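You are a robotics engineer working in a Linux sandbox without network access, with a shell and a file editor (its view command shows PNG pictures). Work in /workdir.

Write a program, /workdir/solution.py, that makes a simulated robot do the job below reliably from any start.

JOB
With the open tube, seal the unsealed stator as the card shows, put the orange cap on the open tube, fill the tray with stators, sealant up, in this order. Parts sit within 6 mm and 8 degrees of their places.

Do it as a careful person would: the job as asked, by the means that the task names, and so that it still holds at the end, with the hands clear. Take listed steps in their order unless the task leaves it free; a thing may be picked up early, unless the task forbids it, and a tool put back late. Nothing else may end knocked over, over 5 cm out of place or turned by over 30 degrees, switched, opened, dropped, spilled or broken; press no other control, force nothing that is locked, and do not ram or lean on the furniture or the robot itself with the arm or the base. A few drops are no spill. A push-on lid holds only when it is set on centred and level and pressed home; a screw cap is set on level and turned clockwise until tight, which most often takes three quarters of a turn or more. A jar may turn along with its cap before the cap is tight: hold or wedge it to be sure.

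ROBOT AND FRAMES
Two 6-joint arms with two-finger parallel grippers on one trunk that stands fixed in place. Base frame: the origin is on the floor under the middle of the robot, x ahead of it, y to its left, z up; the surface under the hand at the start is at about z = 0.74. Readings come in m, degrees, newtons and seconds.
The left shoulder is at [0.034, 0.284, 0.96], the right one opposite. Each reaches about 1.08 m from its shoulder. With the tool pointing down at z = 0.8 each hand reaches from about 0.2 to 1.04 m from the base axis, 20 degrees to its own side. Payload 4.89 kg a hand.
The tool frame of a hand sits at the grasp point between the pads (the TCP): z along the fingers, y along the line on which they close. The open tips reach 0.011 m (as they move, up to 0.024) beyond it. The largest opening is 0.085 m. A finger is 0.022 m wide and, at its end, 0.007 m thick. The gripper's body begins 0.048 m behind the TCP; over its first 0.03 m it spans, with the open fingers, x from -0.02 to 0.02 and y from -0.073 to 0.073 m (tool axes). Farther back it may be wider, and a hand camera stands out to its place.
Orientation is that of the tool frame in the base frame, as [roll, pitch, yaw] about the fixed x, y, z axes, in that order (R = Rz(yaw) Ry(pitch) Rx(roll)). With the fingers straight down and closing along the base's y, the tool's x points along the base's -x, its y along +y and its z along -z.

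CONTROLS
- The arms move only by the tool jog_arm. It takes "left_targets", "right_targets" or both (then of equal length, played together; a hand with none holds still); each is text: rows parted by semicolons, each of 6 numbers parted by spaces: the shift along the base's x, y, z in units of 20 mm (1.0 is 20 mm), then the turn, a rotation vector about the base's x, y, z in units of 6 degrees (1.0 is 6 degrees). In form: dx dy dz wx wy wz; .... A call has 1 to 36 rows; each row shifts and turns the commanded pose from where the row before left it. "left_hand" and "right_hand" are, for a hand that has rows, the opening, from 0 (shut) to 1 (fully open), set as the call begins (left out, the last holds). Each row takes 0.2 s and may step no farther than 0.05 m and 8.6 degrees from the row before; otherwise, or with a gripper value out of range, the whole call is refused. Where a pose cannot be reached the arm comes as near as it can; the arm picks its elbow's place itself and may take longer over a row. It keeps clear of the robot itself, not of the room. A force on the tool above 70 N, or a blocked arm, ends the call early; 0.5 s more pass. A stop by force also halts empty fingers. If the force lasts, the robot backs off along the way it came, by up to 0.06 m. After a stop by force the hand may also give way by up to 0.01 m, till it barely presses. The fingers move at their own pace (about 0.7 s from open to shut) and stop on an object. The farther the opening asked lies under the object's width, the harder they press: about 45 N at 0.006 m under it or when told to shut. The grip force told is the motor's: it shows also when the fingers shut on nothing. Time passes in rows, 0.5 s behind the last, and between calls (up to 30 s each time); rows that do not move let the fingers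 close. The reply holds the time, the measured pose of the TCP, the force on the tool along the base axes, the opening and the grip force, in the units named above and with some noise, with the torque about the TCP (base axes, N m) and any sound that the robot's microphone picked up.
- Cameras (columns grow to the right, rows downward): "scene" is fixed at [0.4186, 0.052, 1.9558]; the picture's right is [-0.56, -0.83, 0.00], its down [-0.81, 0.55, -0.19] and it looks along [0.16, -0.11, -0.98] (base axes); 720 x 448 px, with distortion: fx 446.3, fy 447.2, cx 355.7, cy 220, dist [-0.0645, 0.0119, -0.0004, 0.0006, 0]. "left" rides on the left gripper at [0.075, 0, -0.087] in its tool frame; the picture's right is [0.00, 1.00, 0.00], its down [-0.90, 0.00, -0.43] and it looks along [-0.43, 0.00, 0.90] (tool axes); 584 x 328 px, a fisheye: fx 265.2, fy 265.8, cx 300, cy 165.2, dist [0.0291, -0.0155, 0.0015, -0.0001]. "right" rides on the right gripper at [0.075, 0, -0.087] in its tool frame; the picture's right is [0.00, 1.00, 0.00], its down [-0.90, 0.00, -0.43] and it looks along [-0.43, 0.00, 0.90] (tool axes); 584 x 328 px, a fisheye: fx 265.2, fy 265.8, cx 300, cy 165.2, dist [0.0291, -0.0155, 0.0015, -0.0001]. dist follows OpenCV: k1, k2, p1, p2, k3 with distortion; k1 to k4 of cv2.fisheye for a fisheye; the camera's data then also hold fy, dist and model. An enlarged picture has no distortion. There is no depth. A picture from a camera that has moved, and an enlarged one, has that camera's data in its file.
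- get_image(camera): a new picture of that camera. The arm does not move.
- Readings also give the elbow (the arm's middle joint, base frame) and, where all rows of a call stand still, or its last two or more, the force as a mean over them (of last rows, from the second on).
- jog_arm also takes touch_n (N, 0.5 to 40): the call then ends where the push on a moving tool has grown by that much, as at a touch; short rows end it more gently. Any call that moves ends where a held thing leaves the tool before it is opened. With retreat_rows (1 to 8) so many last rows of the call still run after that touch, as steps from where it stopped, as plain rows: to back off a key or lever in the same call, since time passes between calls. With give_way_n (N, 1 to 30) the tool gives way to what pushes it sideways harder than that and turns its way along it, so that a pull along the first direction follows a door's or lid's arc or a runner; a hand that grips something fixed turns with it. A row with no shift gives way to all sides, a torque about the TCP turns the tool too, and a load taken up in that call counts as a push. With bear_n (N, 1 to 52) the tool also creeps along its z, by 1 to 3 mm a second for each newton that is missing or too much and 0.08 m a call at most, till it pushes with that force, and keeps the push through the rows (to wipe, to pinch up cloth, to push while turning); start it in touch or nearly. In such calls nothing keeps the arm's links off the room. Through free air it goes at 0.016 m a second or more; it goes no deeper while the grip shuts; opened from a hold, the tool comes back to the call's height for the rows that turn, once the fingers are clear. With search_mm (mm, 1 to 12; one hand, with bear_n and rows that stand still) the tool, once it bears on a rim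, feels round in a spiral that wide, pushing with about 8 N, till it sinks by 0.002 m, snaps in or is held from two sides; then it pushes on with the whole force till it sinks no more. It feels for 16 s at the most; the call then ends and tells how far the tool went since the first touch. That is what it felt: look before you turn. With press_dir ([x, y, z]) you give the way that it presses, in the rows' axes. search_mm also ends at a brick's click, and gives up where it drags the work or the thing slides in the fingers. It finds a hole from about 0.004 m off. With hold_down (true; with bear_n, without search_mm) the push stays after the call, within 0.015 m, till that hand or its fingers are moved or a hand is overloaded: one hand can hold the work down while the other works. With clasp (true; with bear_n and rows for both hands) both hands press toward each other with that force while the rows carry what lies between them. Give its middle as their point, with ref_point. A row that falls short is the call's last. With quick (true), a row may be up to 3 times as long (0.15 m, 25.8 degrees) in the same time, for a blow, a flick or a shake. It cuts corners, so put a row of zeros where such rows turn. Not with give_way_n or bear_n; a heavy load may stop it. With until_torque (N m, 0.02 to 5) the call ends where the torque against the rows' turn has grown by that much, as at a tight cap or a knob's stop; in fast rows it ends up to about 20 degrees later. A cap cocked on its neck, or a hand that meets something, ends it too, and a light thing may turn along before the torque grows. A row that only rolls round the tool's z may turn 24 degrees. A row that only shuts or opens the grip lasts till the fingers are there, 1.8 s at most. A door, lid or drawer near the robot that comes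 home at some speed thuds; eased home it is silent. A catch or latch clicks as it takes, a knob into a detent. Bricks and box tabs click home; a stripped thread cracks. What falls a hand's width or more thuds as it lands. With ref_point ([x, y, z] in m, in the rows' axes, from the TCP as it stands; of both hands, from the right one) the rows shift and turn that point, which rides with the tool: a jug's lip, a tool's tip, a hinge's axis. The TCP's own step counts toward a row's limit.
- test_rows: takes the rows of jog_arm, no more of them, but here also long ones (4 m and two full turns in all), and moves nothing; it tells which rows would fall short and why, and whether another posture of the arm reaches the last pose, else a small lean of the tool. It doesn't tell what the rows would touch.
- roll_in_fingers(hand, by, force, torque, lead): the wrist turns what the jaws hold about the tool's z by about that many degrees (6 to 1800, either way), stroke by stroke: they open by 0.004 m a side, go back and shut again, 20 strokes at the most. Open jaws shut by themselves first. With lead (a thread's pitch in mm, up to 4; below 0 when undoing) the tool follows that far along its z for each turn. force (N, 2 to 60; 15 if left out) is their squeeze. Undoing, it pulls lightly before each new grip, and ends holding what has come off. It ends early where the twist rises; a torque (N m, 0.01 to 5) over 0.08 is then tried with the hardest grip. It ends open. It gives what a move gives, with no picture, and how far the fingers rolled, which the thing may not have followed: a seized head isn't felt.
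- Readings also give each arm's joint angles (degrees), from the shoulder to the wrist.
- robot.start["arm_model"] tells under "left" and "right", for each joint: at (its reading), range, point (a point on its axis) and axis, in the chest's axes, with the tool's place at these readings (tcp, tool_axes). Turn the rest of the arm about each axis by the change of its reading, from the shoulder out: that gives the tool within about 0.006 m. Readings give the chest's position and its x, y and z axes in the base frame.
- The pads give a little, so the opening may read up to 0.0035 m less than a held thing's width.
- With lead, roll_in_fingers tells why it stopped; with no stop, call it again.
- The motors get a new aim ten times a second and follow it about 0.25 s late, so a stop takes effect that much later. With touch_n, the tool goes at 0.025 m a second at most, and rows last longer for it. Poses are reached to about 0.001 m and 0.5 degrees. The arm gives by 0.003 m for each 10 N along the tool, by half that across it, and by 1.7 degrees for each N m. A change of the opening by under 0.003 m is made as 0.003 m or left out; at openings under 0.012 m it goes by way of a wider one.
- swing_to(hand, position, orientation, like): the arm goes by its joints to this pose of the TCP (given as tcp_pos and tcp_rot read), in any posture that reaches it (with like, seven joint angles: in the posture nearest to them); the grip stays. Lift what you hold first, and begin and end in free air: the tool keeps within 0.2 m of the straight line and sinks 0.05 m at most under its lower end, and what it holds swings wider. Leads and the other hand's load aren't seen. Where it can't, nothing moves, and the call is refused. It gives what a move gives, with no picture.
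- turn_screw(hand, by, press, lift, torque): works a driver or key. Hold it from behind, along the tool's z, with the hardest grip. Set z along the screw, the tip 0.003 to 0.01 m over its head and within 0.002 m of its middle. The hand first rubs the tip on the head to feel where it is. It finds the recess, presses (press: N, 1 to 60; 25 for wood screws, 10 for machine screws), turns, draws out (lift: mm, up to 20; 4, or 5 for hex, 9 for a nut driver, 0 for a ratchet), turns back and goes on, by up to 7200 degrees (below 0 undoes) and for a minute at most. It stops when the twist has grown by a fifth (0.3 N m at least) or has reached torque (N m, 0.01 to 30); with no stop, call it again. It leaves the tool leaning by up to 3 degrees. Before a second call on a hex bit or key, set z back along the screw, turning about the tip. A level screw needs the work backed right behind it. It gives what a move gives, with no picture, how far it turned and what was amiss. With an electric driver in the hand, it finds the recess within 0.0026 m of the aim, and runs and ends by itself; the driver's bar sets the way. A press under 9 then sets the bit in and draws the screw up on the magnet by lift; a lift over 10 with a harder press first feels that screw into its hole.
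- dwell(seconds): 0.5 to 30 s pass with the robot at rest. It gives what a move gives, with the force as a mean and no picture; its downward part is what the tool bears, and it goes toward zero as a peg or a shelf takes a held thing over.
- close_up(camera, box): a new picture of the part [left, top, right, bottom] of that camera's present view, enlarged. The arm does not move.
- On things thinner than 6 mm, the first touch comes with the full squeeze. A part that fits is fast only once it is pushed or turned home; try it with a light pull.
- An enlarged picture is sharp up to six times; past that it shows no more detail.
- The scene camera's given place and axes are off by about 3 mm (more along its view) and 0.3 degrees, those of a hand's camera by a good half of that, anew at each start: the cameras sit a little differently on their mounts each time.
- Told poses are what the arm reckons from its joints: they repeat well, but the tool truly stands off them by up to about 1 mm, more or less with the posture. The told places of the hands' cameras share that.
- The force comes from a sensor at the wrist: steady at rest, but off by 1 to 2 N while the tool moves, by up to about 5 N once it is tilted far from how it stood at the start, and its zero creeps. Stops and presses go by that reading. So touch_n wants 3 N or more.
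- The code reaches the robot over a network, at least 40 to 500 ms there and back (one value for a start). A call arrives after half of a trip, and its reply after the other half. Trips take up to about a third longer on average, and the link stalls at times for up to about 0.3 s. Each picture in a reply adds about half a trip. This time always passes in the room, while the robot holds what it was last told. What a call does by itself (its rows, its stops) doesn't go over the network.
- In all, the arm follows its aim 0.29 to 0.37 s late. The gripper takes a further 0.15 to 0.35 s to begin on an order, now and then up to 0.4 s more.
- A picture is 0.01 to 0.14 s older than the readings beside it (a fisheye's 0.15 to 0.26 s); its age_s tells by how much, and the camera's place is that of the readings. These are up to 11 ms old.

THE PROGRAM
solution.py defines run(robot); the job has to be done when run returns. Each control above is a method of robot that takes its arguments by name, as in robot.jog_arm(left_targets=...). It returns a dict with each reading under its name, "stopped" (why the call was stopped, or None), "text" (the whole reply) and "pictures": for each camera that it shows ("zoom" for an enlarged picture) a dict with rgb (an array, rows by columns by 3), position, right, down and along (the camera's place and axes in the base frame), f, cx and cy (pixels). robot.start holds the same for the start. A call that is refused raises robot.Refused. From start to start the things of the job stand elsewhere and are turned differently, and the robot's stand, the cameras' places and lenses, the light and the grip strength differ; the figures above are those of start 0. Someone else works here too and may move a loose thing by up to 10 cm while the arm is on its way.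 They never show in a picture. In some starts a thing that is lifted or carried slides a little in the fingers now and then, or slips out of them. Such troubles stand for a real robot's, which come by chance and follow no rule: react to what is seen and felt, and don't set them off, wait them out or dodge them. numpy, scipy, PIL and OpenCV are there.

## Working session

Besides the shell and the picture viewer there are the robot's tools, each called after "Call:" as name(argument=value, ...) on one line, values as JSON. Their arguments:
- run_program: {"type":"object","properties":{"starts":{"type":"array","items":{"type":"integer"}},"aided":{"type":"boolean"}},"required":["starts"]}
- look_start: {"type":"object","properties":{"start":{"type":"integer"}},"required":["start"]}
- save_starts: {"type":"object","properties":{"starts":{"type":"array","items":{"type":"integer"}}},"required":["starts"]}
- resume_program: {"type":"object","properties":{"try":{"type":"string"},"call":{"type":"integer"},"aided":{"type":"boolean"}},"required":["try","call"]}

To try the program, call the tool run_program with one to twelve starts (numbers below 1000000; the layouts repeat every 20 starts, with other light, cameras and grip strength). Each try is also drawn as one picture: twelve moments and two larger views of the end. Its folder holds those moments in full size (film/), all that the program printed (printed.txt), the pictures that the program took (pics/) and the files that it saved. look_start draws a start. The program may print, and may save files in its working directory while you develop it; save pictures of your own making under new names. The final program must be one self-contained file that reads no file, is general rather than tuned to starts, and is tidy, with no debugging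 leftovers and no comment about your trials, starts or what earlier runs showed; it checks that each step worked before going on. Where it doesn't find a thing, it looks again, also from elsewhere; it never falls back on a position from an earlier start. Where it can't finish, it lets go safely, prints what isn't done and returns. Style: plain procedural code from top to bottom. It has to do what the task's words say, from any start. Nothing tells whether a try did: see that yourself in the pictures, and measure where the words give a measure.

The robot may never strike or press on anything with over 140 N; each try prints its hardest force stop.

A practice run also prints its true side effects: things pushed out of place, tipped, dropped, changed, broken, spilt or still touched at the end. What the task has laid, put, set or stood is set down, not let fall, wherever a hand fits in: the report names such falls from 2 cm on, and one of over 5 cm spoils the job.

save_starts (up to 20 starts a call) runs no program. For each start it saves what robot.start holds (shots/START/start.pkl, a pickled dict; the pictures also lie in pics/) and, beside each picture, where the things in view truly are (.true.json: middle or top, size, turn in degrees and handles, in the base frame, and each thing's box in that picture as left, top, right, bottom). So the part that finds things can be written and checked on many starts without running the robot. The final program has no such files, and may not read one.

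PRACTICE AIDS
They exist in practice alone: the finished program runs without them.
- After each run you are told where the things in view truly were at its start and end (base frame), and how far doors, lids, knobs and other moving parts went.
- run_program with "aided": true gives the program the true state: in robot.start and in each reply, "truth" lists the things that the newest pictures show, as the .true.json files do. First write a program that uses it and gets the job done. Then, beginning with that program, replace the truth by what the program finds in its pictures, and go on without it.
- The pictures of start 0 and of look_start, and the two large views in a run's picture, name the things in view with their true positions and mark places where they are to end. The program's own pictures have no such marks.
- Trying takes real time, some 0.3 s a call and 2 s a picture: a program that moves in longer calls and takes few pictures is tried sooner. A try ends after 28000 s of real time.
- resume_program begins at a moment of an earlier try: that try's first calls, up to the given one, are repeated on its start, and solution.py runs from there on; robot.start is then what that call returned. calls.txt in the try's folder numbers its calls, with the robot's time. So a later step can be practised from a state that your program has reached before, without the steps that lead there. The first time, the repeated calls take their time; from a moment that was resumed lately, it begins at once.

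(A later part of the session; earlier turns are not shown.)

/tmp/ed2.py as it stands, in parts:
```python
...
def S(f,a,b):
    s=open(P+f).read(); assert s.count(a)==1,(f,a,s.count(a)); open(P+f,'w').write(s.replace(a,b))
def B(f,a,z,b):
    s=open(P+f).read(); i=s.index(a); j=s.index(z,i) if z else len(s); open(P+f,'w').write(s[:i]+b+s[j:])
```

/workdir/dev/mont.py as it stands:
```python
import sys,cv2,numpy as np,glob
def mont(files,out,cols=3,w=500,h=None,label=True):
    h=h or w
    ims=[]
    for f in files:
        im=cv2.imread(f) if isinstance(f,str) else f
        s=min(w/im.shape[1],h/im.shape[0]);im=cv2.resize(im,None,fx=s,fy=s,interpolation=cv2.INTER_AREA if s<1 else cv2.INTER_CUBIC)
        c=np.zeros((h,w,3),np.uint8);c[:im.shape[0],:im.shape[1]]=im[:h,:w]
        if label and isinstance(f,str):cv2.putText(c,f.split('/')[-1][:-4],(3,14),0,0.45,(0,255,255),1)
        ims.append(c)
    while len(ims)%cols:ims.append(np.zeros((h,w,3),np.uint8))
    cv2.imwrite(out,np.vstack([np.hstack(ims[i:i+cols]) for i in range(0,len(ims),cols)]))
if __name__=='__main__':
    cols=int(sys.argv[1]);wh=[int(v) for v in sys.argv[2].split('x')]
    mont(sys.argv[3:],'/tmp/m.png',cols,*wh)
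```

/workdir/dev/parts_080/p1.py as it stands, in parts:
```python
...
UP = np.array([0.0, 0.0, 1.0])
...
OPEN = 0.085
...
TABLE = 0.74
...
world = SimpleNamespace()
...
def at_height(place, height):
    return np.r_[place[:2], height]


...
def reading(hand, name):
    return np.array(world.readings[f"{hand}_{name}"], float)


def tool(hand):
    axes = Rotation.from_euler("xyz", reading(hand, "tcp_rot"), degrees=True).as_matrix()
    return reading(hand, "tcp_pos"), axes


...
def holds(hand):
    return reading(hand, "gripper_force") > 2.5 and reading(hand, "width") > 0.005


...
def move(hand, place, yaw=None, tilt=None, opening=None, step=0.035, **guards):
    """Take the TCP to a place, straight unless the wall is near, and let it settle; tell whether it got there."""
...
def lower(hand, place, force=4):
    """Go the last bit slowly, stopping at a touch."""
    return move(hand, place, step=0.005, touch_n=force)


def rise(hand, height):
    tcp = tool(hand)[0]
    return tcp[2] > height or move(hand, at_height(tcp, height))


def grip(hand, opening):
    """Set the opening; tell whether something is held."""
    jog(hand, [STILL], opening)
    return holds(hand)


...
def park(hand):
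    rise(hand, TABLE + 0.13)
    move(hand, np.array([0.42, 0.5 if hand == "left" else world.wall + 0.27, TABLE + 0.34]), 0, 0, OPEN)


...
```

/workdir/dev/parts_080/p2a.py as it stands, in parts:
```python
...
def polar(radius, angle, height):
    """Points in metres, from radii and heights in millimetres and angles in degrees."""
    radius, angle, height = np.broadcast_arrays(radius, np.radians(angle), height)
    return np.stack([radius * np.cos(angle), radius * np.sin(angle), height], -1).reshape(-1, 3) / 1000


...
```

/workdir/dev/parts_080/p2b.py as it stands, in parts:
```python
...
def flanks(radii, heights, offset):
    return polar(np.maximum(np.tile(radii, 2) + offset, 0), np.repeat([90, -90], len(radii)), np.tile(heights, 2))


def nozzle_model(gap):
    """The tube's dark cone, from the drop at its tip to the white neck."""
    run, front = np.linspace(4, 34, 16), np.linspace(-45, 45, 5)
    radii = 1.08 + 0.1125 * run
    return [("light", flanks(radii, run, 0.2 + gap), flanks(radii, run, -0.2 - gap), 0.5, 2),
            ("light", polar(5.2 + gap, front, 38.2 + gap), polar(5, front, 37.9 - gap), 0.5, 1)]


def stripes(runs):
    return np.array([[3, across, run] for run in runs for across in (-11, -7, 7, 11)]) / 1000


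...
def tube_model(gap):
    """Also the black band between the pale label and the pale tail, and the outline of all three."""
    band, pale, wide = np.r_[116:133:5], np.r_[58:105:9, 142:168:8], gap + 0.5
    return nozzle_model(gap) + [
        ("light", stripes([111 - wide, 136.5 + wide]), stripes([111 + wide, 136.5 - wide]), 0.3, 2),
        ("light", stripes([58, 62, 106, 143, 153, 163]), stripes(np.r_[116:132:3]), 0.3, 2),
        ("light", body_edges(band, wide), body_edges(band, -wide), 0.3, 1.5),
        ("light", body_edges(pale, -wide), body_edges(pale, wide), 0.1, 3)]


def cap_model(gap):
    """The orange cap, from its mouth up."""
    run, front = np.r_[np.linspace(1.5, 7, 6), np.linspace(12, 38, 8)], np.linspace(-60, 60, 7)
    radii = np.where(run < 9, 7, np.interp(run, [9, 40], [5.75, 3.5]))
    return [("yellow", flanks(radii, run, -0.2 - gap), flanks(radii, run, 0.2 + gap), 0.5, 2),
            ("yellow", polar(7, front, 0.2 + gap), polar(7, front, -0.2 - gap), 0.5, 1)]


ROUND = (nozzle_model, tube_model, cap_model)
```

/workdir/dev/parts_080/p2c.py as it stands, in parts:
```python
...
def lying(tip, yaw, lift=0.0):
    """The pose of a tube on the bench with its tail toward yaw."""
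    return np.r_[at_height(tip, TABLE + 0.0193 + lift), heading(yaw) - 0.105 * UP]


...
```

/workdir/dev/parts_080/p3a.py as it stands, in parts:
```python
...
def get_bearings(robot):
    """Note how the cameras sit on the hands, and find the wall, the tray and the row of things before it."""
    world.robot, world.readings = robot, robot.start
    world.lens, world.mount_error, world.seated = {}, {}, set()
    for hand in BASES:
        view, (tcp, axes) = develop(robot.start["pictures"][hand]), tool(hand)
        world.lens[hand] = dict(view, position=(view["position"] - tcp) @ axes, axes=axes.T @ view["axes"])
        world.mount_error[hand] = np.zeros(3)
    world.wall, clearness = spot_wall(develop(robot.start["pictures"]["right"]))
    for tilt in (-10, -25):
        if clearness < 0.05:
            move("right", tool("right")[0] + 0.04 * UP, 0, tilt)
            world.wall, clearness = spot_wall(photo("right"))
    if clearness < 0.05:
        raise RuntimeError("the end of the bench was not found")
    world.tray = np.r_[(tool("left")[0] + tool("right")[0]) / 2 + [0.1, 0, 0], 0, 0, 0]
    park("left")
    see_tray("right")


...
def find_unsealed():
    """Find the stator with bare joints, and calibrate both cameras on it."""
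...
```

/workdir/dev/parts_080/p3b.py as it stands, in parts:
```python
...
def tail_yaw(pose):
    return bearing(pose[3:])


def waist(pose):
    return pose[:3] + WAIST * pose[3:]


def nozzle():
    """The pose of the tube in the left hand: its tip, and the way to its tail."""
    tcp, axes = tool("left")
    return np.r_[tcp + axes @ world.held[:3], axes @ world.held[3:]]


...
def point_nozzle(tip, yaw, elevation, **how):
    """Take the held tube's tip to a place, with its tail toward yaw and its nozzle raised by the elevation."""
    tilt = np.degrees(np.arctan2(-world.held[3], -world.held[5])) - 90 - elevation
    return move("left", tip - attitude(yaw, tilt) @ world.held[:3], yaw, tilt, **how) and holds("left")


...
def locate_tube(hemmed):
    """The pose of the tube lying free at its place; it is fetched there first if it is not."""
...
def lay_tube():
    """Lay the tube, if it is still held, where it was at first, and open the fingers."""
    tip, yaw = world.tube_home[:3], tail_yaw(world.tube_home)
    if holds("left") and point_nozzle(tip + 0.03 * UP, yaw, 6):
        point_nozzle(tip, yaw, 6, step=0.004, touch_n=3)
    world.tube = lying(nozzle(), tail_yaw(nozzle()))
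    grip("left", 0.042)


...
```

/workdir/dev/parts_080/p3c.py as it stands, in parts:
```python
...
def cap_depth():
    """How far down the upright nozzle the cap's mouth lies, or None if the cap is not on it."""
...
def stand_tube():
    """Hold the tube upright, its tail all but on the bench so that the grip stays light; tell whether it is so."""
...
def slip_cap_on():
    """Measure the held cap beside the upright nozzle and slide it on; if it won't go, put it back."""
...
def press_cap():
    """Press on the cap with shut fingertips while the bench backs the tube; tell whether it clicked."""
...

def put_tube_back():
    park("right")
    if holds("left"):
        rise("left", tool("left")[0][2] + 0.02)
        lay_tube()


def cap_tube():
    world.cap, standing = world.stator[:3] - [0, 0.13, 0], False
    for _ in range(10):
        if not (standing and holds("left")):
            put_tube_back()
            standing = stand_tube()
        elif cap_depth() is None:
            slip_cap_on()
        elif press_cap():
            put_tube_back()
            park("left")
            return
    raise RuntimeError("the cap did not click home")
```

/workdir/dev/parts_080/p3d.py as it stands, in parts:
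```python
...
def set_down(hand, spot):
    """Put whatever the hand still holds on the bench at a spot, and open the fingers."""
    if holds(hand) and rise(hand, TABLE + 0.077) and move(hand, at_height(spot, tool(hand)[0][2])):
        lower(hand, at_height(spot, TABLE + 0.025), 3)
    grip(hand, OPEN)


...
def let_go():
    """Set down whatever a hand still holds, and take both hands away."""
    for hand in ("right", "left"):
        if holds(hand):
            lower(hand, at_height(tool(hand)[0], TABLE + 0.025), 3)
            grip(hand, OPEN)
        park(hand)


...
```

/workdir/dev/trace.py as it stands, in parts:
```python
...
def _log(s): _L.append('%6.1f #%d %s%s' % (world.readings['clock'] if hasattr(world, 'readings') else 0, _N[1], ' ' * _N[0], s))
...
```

```bash
cd /workdir && ls runs | head -20; ls runs/001*/pics | head -30; ls runs/002*/pics | head -20; cat dev/x_tubedrop.py dev/x_124.py dev/resume.py
```

```text
002_start0
003_start0
004_start0
005_start0
006_start1
007_start1
008_start1
009_start1
010_start1
011_start1
012_start1
013_start1
014_start1
015_start1
016_start1
017_start1
018_start1
019_start1
020_start1
021_start1
000_left.json
000_left.png
000_right.json
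000_right.png
000_scene.json
000_scene.png
001_zoom.json
001_zoom.png
002_zoom.json
002_zoom.png
003_zoom.json
003_zoom.png
004_zoom.json
004_zoom.png
005_zoom.json
005_zoom.png

def _job(robot):
    get_bearings(robot)
    world.stator = find_unsealed()
    world.tube, world.tube_home = lying(world.stator[:3] + [0, 0.1, 0], 90), None
    world.girth, world.give, world.firmness = 0.0293, 0.00017, 10.3
    dice = np.random.default_rng(int(world.stator[0] * 1e6))
    kinds = ['station', 'joint', 'path', 'up', 'uppath', 'joint', 'station', 'path', 'uppath']
    try:
      for n, kind in enumerate(dice.permutation(kinds)):
        t0 = world.readings['clock']
        straddle_tube(10 if kind[:2] == 'up' else -40)
        watch(hub(world.stator))
        t1 = world.readings['clock']
        if not lift_tube(): print('nolift', end=' '); continue
        track = world.tube_home[:3] + np.outer(np.arange(0, 0.17, 0.01), world.tube_home[3:])
        station = at_height(min(track, key=lambda place: abs(apart(place, world.stator) - 0.1)), TABLE + 0.04)
        top = at_height(world.tube_home[:3] + 0.085 * world.tube_home[3:], TABLE + 0.175)
        f = dice.uniform(0.3, 0.8)
        if kind == 'station': point_nozzle(station, *DABBING)
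        if kind == 'path': point_nozzle(nozzle()[:3] * (1 - f) + f * station, 90 - 20 * f, 6 - 62 * f)
        if kind == 'joint':
            point_nozzle(station, *DABBING); point_nozzle(hub(world.stator) + 0.021 * heading(dice.uniform(0, 360)) + dice.choice([0.006, 0.018]) * UP, *DABBING)
        if kind == 'up': rise('left', TABLE + 0.09); point_nozzle(top + 0.015 * UP, 60, 90)
        if kind == 'uppath': rise('left', TABLE + 0.09); point_nozzle(nozzle()[:3] * (1 - f) + f * top + 0.015 * UP, 90 - 30 * f, 6 + 84 * f)
        grip('left', 0.045)
        _log('DROP %d %s' % (n, kind)); print('(%.0f)%s' % (t1 - t0, kind), end=' ')
        lay_tube()
      straddle_tube(-40)
      print('ok')
    except Exception as e:
      print('FAILED', repr(e)[:100]); _log(_tb.format_exc())
    let_go()
_run = _job

def get_bearings(robot):
    restore(robot, 124, wall=-0.6982, tray=np.array([0.66,-0.0822,0.74,0,0,0]), cap=np.array([0.4368,-0.2849,0.75]),
            seated={11,7,3,2,6,10})
    world.mount_error = {'left': np.array([ 0.0007, -0.0004, -0.0007]), 'right': np.array([-0.0013,  0.0014,  0.001 ])}
def seal_stator(): pass
def cap_tube(): pass
def fill_tray0():
    pass
_fw = fill_with
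_first = [True]
def fill_with(hand):
    if hand == 'left' and _first[0]:
        _first[0] = False; return
    _fw(hand)

# ---- dev resume helper
import pickle as _pk
def restore(robot, k, **state):
    st = _pk.load(open(f'/workdir/shots/{k}/start.pkl', 'rb'))
    world.robot, world.readings, world.lens = robot, st, {}
    for hand in BASES:
        view, (tcp, axes) = develop(st["pictures"][hand]), tool(hand)
        world.lens[hand] = dict(view, position=(view["position"] - tcp) @ axes, axes=axes.T @ view["axes"])
    world.mount_error = {h: np.zeros(3) for h in BASES}
    world.readings = robot.dwell(seconds=0.5)
    for n, v in state.items(): setattr(world, n, v)ls: cannot access 'runs/001*/pics': No such file or directory
```

```bash
cd /workdir && python3 dev/mont.py 3 520x400 runs/002_start0/pics/00[1-5]_zoom.png runs/002_start0/pics/000_scene.png
```

```text
(no output)
```

View /tmp/m.png

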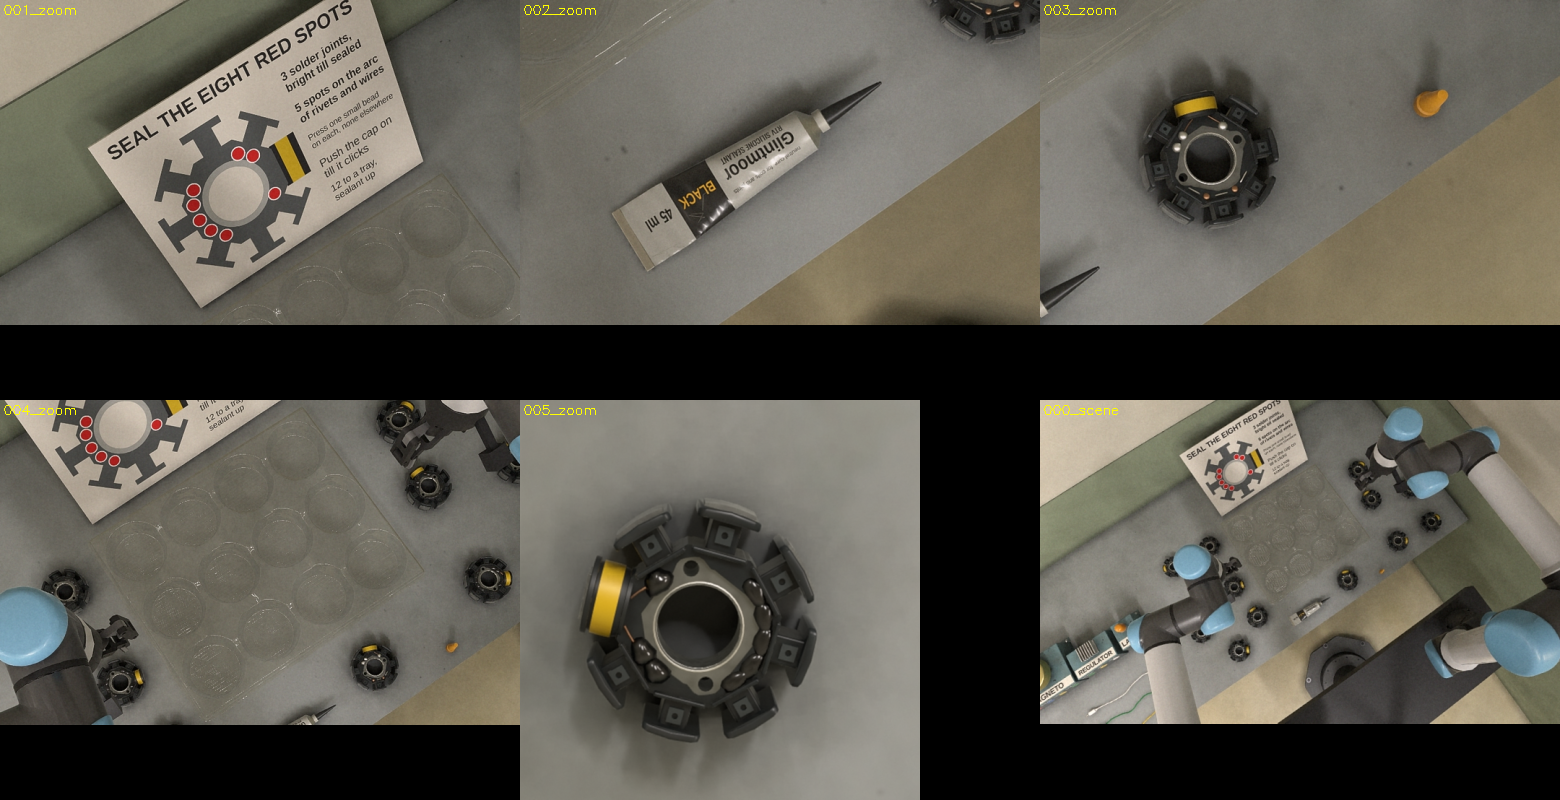

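```bash
cd /workdir && grep -h "cap_depth" runs/080_*/log.txt | head -30; sed -n '/> cap_tube/,/< cap_tube/p' runs/080_start145/log.txt | cut -c1-190
```

```text
 520.7 #355  < cap_depth None
 554.2 #374  < cap_depth 0.0367
 506.9 #331  < cap_depth None
 542.5 #350  < cap_depth 0.0365
 599.2 #327  < cap_depth None
 640.9 #346  < cap_depth 0.0365
 458.5 #321  < cap_depth None
 490.7 #340  < cap_depth 0.0366
 584.5 #365  < cap_depth None
 618.9 #384  < cap_depth 0.037
 590.0 #319  < cap_depth None
 631.5 #338  < cap_depth 0.0377
 516.4 #335  < cap_depth None
 552.4 #354  < cap_depth 0.0369
 560.2 #324  < cap_depth None
 599.5 #343  < cap_depth 0.0365
 699.7 #368  < cap_depth None
 741.2 #387  < cap_depth 0.037
 605.1 #346  < cap_depth None
 645.0 #365  < cap_depth 0.0367
 625.0 #347  < cap_depth None
 664.4 #366  < cap_depth 0.0371
 570.0 #338  < cap_depth None
 609.5 #357  < cap_depth 0.0345
 402.0 #298 > cap_tube ()
 406.9 #299  move r [ 0.42  -0.428  1.08 ] [-0. -0.] err [-1.   0.6  0.8] F[-0.2  0.1 -0.4] w0.0852 g0.0
 406.9 #299  > stand_tube ()
 408.9 #300   grip l 0.0420 w0.0420 g0.1
 408.9 #300   > locate_tube (False)
 408.9 #300    > find_tube ()
 410.2 #301     move r [ 0.42  -0.428  1.08 ] [-0. -0.] err [ 0.3  0.2 -0.3] F[-0.4  0.1 -0.1] w0.0852 g0.0
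 414.0 #302     move l [0.5945 0.08   1.0595] [ -0. -25.] err [-0.6  0.3 -0.4] F[0.3 0.1 0. ] w0.0420 g0.1
 414.0 #303     fit tube_model ([ 0.3245 -0.1152  0.7529  0.707   0.6987 -0.1088],0.1966)
 414.0 #303     fit tube_model ([ 0.3191  0.1306  0.7555  0.6445 -0.7569 -0.1085],0.3817)
 414.0 #303     fit tube_model ([ 0.3117  0.1312  0.7449  0.6648 -0.7388 -0.1106],0.4058)
 414.0 #303     fit tube_model ([ 0.3146  0.1812  0.7661  0.7178 -0.6895 -0.0968],0.2633)
 414.0 #303     fit tube_model ([ 0.4943  0.2703  0.765  -0.9651 -0.242  -0.0997],0.1293)
 414.0 #303     fit tube_model ([ 0.4114  0.0088  0.7587  0.2702 -0.9572 -0.1038],0.3247)
 414.0 #303     fit tube_model ([ 0.3308  0.1319  0.7599  0.555  -0.8258 -0.0998],0.3718)
 414.0 #303     fit tube_model ([ 0.3187  0.1337  0.7641  0.6614 -0.7413 -0.1144],0.3902)
 414.0 #303     fit tube_model ([ 0.4226  0.115   0.7802  0.4601  0.8817 -0.1043],0.3678)
 414.0 #303     fit tube_model ([ 0.422   0.1153  0.7804  0.4643  0.8795 -0.1039],0.3676)
 414.0 #303     fit tube_model ([ 0.5185  0.0355  0.7792 -0.2492 -0.9632 -0.1007],0.3043)
 414.0 #303     fit tube_model ([ 0.6413 -0.0065  0.777  -0.8649  0.4898 -0.1098],0.3013)
 414.0 #303     fit tube_model ([ 0.5124 -0.0026  0.7661  0.0209  0.9944 -0.104 ],0.6113)
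 414.0 #303     fit tube_model ([ 0.5182  0.0941  0.7856 -0.1393  0.9846 -0.1058],0.4309)
 414.0 #303     fit tube_model ([ 0.5194  0.093   0.7913 -0.1519  0.9825 -0.1074],0.4412)
 414.0 #303     fit tube_model ([ 0.5482 -0.1213  0.7668  0.7634  0.6373 -0.1052],0.2327)
 414.0 #303     fit tube_model ([ 0.6412 -0.0063  0.7779 -0.8649  0.4895 -0.1113],0.3016)
 414.0 #303     fit tube_model ([ 0.6417  0.1658  0.7591 -0.8714 -0.4799 -0.1019],0.3264)
 414.0 #303     fit tube_model ([ 0.5341  0.1338  0.7641  0.7058  0.7005 -0.1055],0.3402)
 414.0 #303     fit tube_model ([ 0.4913  0.2219  0.7703  0.9873  0.115  -0.1097],0.3778)
 414.0 #303     fit tube_model ([ 0.7251 -0.1695  0.7619 -0.3469  0.9316 -0.1085],0.2899)
 414.0 #303     fit tube_model ([ 0.7589 -0.1191  0.794  -0.4749  0.8736 -0.1061],0.2868)
 414.0 #303     fit tube_model ([ 0.6501  0.0319  0.7858  0.0662  0.9926 -0.1014],0.328)
 414.0 #303     fit tube_model ([ 0.6031  0.2371  0.7486  0.8435 -0.5259 -0.1097],0.3746)
 414.0 #303     fit tube_model ([ 0.7157  0.3317  0.7762 -0.3379 -0.9355 -0.1034],0.3905)
 435.5 #304     move l [0.554  0.0746 0.92  ] [89. -0.] err [1.1 0.1 0.5] F[ 0.2 -1.1  0.4] w0.0420 g0.0
 437.3 #306     move l [0.474  0.0762 0.92  ] [89. -0.] err [-0.5  0.2  0.5] F[ 0.9 -0.9  0.1] w0.0420 g0.1
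 437.3 #307     fit tube_model ([ 0.5109 -0.001   0.7609  0.0313  0.9928 -0.1156],0.6304)
 437.3 #307     fit tube_model ([ 0.5109 -0.001   0.7605  0.0325  0.993  -0.1137],0.6049)
 437.3 #307    < find_tube [ 0.5109 -0.001   0.7605  0.0325  0.993  -0.1137]
 437.3 #307   < locate_tube [ 0.5109 -0.001   0.7605  0.0325  0.993  -0.1137]
 440.6 #308   move l [0.5134 0.0748 0.8063] [88. 10.] err [ 0.3  0.1 -0.2] F[ 0.3  0.  -0.9] w0.0420 g0.0
 443.2 #309   move l [0.5134 0.0748 0.7663] [88. 10.] err [ 0.3  0.  -0.2] F[ 0.4  0.  -0.1] w0.0420 g0.1
 443.2 #310   fit nozzle_model ([ 0.5112 -0.001   0.7593  0.0317  0.9943 -0.1016],0.6195)
 443.2 #310   < sight_bead ([ 0.5112 -0.001   0.7593],4.093)
 443.2 #310   > lift_tube ()
 444.8 #311    grip l 0.0264 w0.0296 g9.1
 444.8 #311    < close_on_tube 9.1
 446.1 #312    move l [0.5136 0.0749 0.7962] [88. 10.] err [-0.1 -0.1  0. ] F[ 0.5 -0.5 -1.7] w0.0296 g9.5
 446.1 #312   < lift_tube True
 447.4 #313   move l [0.5135 0.0748 0.83  ] [88. 10.] err [0.1 0.1 0.3] F[ 0.5 -1.  -1.6] w0.0296 g8.9
 451.0 #314   move l [0.5212 0.0994 0.8553] [ 60. -74.] err [ 0.6 -0.1 -1. ] F[ 0.9 -1.8  3.9] w0.0296 g9.0
 455.9 #315   move r [ 0.5995 -0.0151  1.0819] [130.  20.] err [-1.7 -0.5 -1.3] F[-0.8 -1.1  0.1] w0.0852 g0.2
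 455.9 #315   > see_nozzle ()
 455.9 #317    fit nozzle_model ([ 0.5145  0.0841  0.929  -0.0068  0.0176 -0.9998],0.685)
 455.9 #317   < see_nozzle (view,view)
 458.5 #318   move l [0.5211 0.1009 0.8401] [ 60. -74.] err [0.1 0.3 0.6] F[ 0.9 -1.6  5. ] w0.0296 g9.3
 458.5 #318   > see_nozzle ()
 458.5 #320    fit nozzle_model ([ 0.5137  0.0867  0.9153 -0.0081  0.0077 -0.9999],0.6636)
 458.5 #320   < see_nozzle (view,view)
 458.5 #320  < stand_tube True
 458.5 #321  < cap_depth None
 458.5 #321  > slip_cap_on ()
 458.5 #321   > take_cap ()
 458.5 #321    > find_cap ()
 464.2 #322     move r [ 0.5386 -0.2335  1.0595] [  0. -25.] err [ 0.6 -0.2  0.2] F[-0.4 -0.1 -1.2] w0.0852 g0.0
 466.7 #324     move r [ 0.5323 -0.2217  0.8566] [ -0. -15.] err [-0.9 -0.1 -0.2] F[-0.4 -0.7 -0.3] w0.0404 g0.1
 466.7 #325    < find_cap ([ 0.4824 -0.2204  0.75  ],[-0. -0. -1.])
 470.7 #326    move r [ 0.4824 -0.2204  0.81  ] [90.  0.] err [ 0.4  0.2 -0.5] F[-0.2 -0.7  0.2] w0.0404 g0.1
 473.1 #327    move r [ 0.4824 -0.2204  0.775 ] [90.  0.] err [-0.5 -0.2  0.8] F[-0.5 -0.5  0. ] w0.0404 g0.0
 474.6 #328    grip r 0.0060 w0.0124 g26.6
 476.1 #329    move r [ 0.4819 -0.2206  0.8208] [90.  0.] err [-0.4 -0.2 -0.4] F[-0.6 -0.5 -0.4] w0.0124 g26.8
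 476.1 #329   < take_cap (90,0,[-0.0002 -0.0008  0.0358])
 478.4 #330   move r [ 0.5134 -0.0134  0.8258] [90. -0.] err [ 0.5  0.4 -0.2] F[-1.2 -0.6 -0.3] w0.0124 g26.6
 480.0 #331   move r [ 0.5134 -0.0134  0.9261] [90. -0.] err [-0.1  0.1  0.6] F[-0.7 -0.5 -0.4] w0.0124 g27.0
 481.5 #332   move r [0.5134 0.0566 0.9261] [90.  0.] err [-0.3  0.2 -0.3] F[-0.6 -0.7  0.2] w0.0124 g26.4
 481.5 #334   fit cap_model ([ 0.5133  0.0575  0.8902 -0.015  -0.0113  0.9998],0.4568)
 483.5 #335   move r [0.5141 0.0561 0.9629] [90. -0.] err [0.3 0.1 0.2] F[-0.8 -0.9 -0.8] w0.0124 g26.7
 484.7 #336   move r [0.5141 0.0861 0.9629] [90.  0.] err [-0.2 -0.  -0.1] F[-0.8 -0.9 -0.4] w0.0124 g27.1
 487.8 #337   move r [0.5135 0.0863 0.9169] [90. -0.] err [ 0.9 -0.   0.1] F[-0.8 -0.9 -0.3] w0.0124 g26.9
 489.3 #338   grip r 0.0350 w0.0352 g0.0
 490.7 #339   move r [0.5144 0.0863 0.9653] [90.  0.] err [-0.5 -0.4  0.2] F[-0.3 -0.7 -1.1] w0.0352 g0.1
 490.7 #339  < slip_cap_on None
 490.7 #340  < cap_depth 0.0366
 490.7 #340  > press_cap ()
 492.1 #341   move r [0.5141 0.0864 0.9652] [90.  0.] err [-0.1 -0.5  0.2] F[-0.6 -0.8 -0.8] w0.0352 g0.1
 493.6 #342   grip r 0.0000 w0.0000 g32.4
 495.6 #343   NOTE ['stopped in row 7 (right hand): the force on the tool changed by as much as was asked; the commanded pose now l']
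 495.6 #343   move r [0.5141 0.0864 0.9372] [90. -0.] err [ 1.1 -0.4  5.9] F[-0.6 -0.4  0.3] w0.0000 g34.2 FAIL
 504.7 #351   NOTE ['heard: snap']
 506.2 #352   move r [0.5156 0.0875 0.9832] [90. -0.] err [ -1.2  -1.8 -11.1] F[-0.8 -0.1 -0.3] w0.0000 g32.7 FAIL
 506.2 #352  < press_cap True
 510.4 #353  move r [ 0.42  -0.428  1.08 ] [-0. -0.] err [ 0.1  0.6 -0.8] F[-0.4 -0.7 -0.3] w0.0852 g0.0
 511.7 #354  move l [0.5213 0.1009 0.8602] [ 60. -74.] err [ 0.  -0.1  0. ] F[ 0.7 -1.8  4.2] w0.0296 g11.5
 511.7 #354  > lay_tube ()
 515.4 #355   move l [0.513  0.0776 0.7975] [88. 10.] err [0.  0.2 0.8] F[ 0.4 -0.3 -1.3] w0.0296 g11.2
 518.0 #356   move l [0.513  0.0776 0.7675] [88. 10.] err [ 0.2  0.2 -0.1] F[ 0.7 -0.8 -0.9] w0.0296 g11.1
 519.3 #357   grip l 0.0420 w0.0416 g0.2
 519.3 #357  < lay_tube None
 521.0 #358  move l [0.5132 0.0778 0.87  ] [89. 10.] err [-0.4 -0.9 -0.1] F[ 0.4 -0.4 -0.9] w0.0416 g0.0
 524.9 #359  move l [0.42 0.5  1.08] [-0. -0.] err [ 0.6  0.1 -0.3] F[ 0.8 -0.7  0.4] w0.0852 g0.0
 524.9 #359 < cap_tube None
```

```bash
cd /workdir && cat > /tmp/e.py <<'EOF'
exec(open('/tmp/ed2.py').read())
S('p2b.py','''def stripes(runs):''','''def cap_model(gap):
    """The orange cap, from its mouth up."""
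    run, front = np.r_[np.linspace(1.5, 7, 6), np.linspace(12, 38, 8)], np.linspace(-60, 60, 7)
    radii = np.where(run < 9, 7, np.interp(run, [9, 40], [5.75, 3.5]))
    return [("yellow", flanks(radii, run, -0.2 - gap), flanks(radii, run, 0.2 + gap), 0.5, 2),
            ("yellow", polar(7, front, 0.2 + gap), polar(7, front, -0.2 - gap), 0.5, 1)]


def capped_model(gap):
    """The cap as it sits on the nozzle, from the nozzle's tip on."""
    return [(channel, high * [1, 1, -1] + 0.039 * UP, low * [1, 1, -1] + 0.039 * UP, contrast, weight)
            for channel, high, low, contrast, weight in cap_model(gap)]


def stripes(runs):''')
s=open(P+'p2b.py').read()
i=s.rindex('def cap_model'); j=s.index('ROUND = ')
open(P+'p2b.py','w').write(s[:i]+s[j:])
S('p2b.py','''    """Also the black band between the pale label and the pale tail, and the outline of all three."""''','''    """Nozzle or cap, the black band between the pale label and the pale tail, and the outline of these three."""''')
S('p2b.py','''    return nozzle_model(gap) + [''','''    return (capped_model(gap) if world.capped else nozzle_model(gap)) + [''')
S('p3a.py','''    world.lens, world.mount_error, world.seated = {}, {}, set()''','''    world.lens, world.mount_error, world.capped, world.seated = {}, {}, False, set()''')
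S('p3b.py','''    """Lay the tube, if it is still held, where it was at first, and open the fingers."""''','''    """Lay the tube where it was at first, and open the fingers; tell whether it stayed in them till then."""''')
S('p3b.py','''    world.tube = lying(nozzle(), tail_yaw(nozzle()))
    grip("left", 0.042)
''','''    world.tube, kept = lying(nozzle(), tail_yaw(nozzle())), holds("left")
    grip("left", 0.042)
    return kept
''')
B('p3c.py','def put_tube_back',None,'''def put_tube_back():
    """Lay the upright tube down again; tell whether it stayed in the fingers till then."""
    park("right")
    if not holds("left"):
        return False
    rise("left", tool("left")[0][2] + 0.02)
    return lay_tube()


def cap_tube():
    world.cap, standing = world.stator[:3] - [0, 0.13, 0], False
    for _ in range(10):
        if not (standing and holds("left")):
            put_tube_back()
            standing = stand_tube()
        elif cap_depth() is None:
            slip_cap_on()
        elif press_cap():
            world.capped = True
            if not put_tube_back():
                grip("left", 0.042)
                locate_tube(False)
            park("left")
            return
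    raise RuntimeError("the cap did not click home")
''')
S('p3d.py','''        if holds(hand):
            lower(hand, at_height(tool(hand)[0], TABLE + 0.025), 3)
            grip(hand, OPEN)
        park(hand)
''','''        if hand == "left" and holds(hand) and 0.02 < reading(hand, "width") < 0.04:
            put_tube_back()
        elif holds(hand):
            set_down(hand, tool(hand)[0])
        park(hand)
''')
EOF
python3 /tmp/e.py
cat > dev/x_capdrop.py <<'EOF'

# dev: skip sealing and the tray; drop the cap twice and the capped tube once
def seal_stator():
    global _dice
    world.stator = find_unsealed()
    world.tube, world.tube_home = lying(world.stator[:3] + [0, 0.1, 0], 90), None
    world.girth, world.give, world.firmness = 0.0293, 0.00017, 10.3
    park('left')
    _dice = np.random.default_rng(int(world.stator[0] * 1e6))
    _plan['cap'] = [int(v) for v in _dice.integers(0, 4, 1)]
def fill_tray():
    print('capped; tube home', waist(world.tube_home).round(3), round(tail_yaw(world.tube_home)))
_plan = {}
_carry = carry_cap
def carry_cap(route, offset, yaw, tilt):
    if _plan['cap'] and len(route) == 3:
        k = _plan['cap'].pop(0)
        if k: _carry(route[:k], offset, yaw, tilt)
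        if k < 3:
            f = _dice.uniform(0.2, 0.9)
            move('right', tool('right')[0] * (1 - f) + f * (route[k] - offset), yaw, tilt)
        grip('right', 0.02); _log('DROP cap %d' % k); print('cap drop', k, end='; ')
        return False
    return _carry(route, offset, yaw, tilt)
_lay = lay_tube
def lay_tube():
    if world.capped:
        f = _dice.choice([0, 0.25, 0.5, 0.75, 1.0])
        tip, yaw = world.tube_home[:3], tail_yaw(world.tube_home)
        if f: point_nozzle(nozzle()[:3] * (1 - f) + f * (tip + 0.03 * UP), 60 + (yaw - 60) * f, 90 - 84 * f)
        grip('left', 0.045); _log('DROP tube %.2f' % f); print('tube drop', f, end='; ')
    return _lay()
EOF
dev/build.sh dev/trace.py dev/x_capdrop.py
```

```text
1306 solution.py
```

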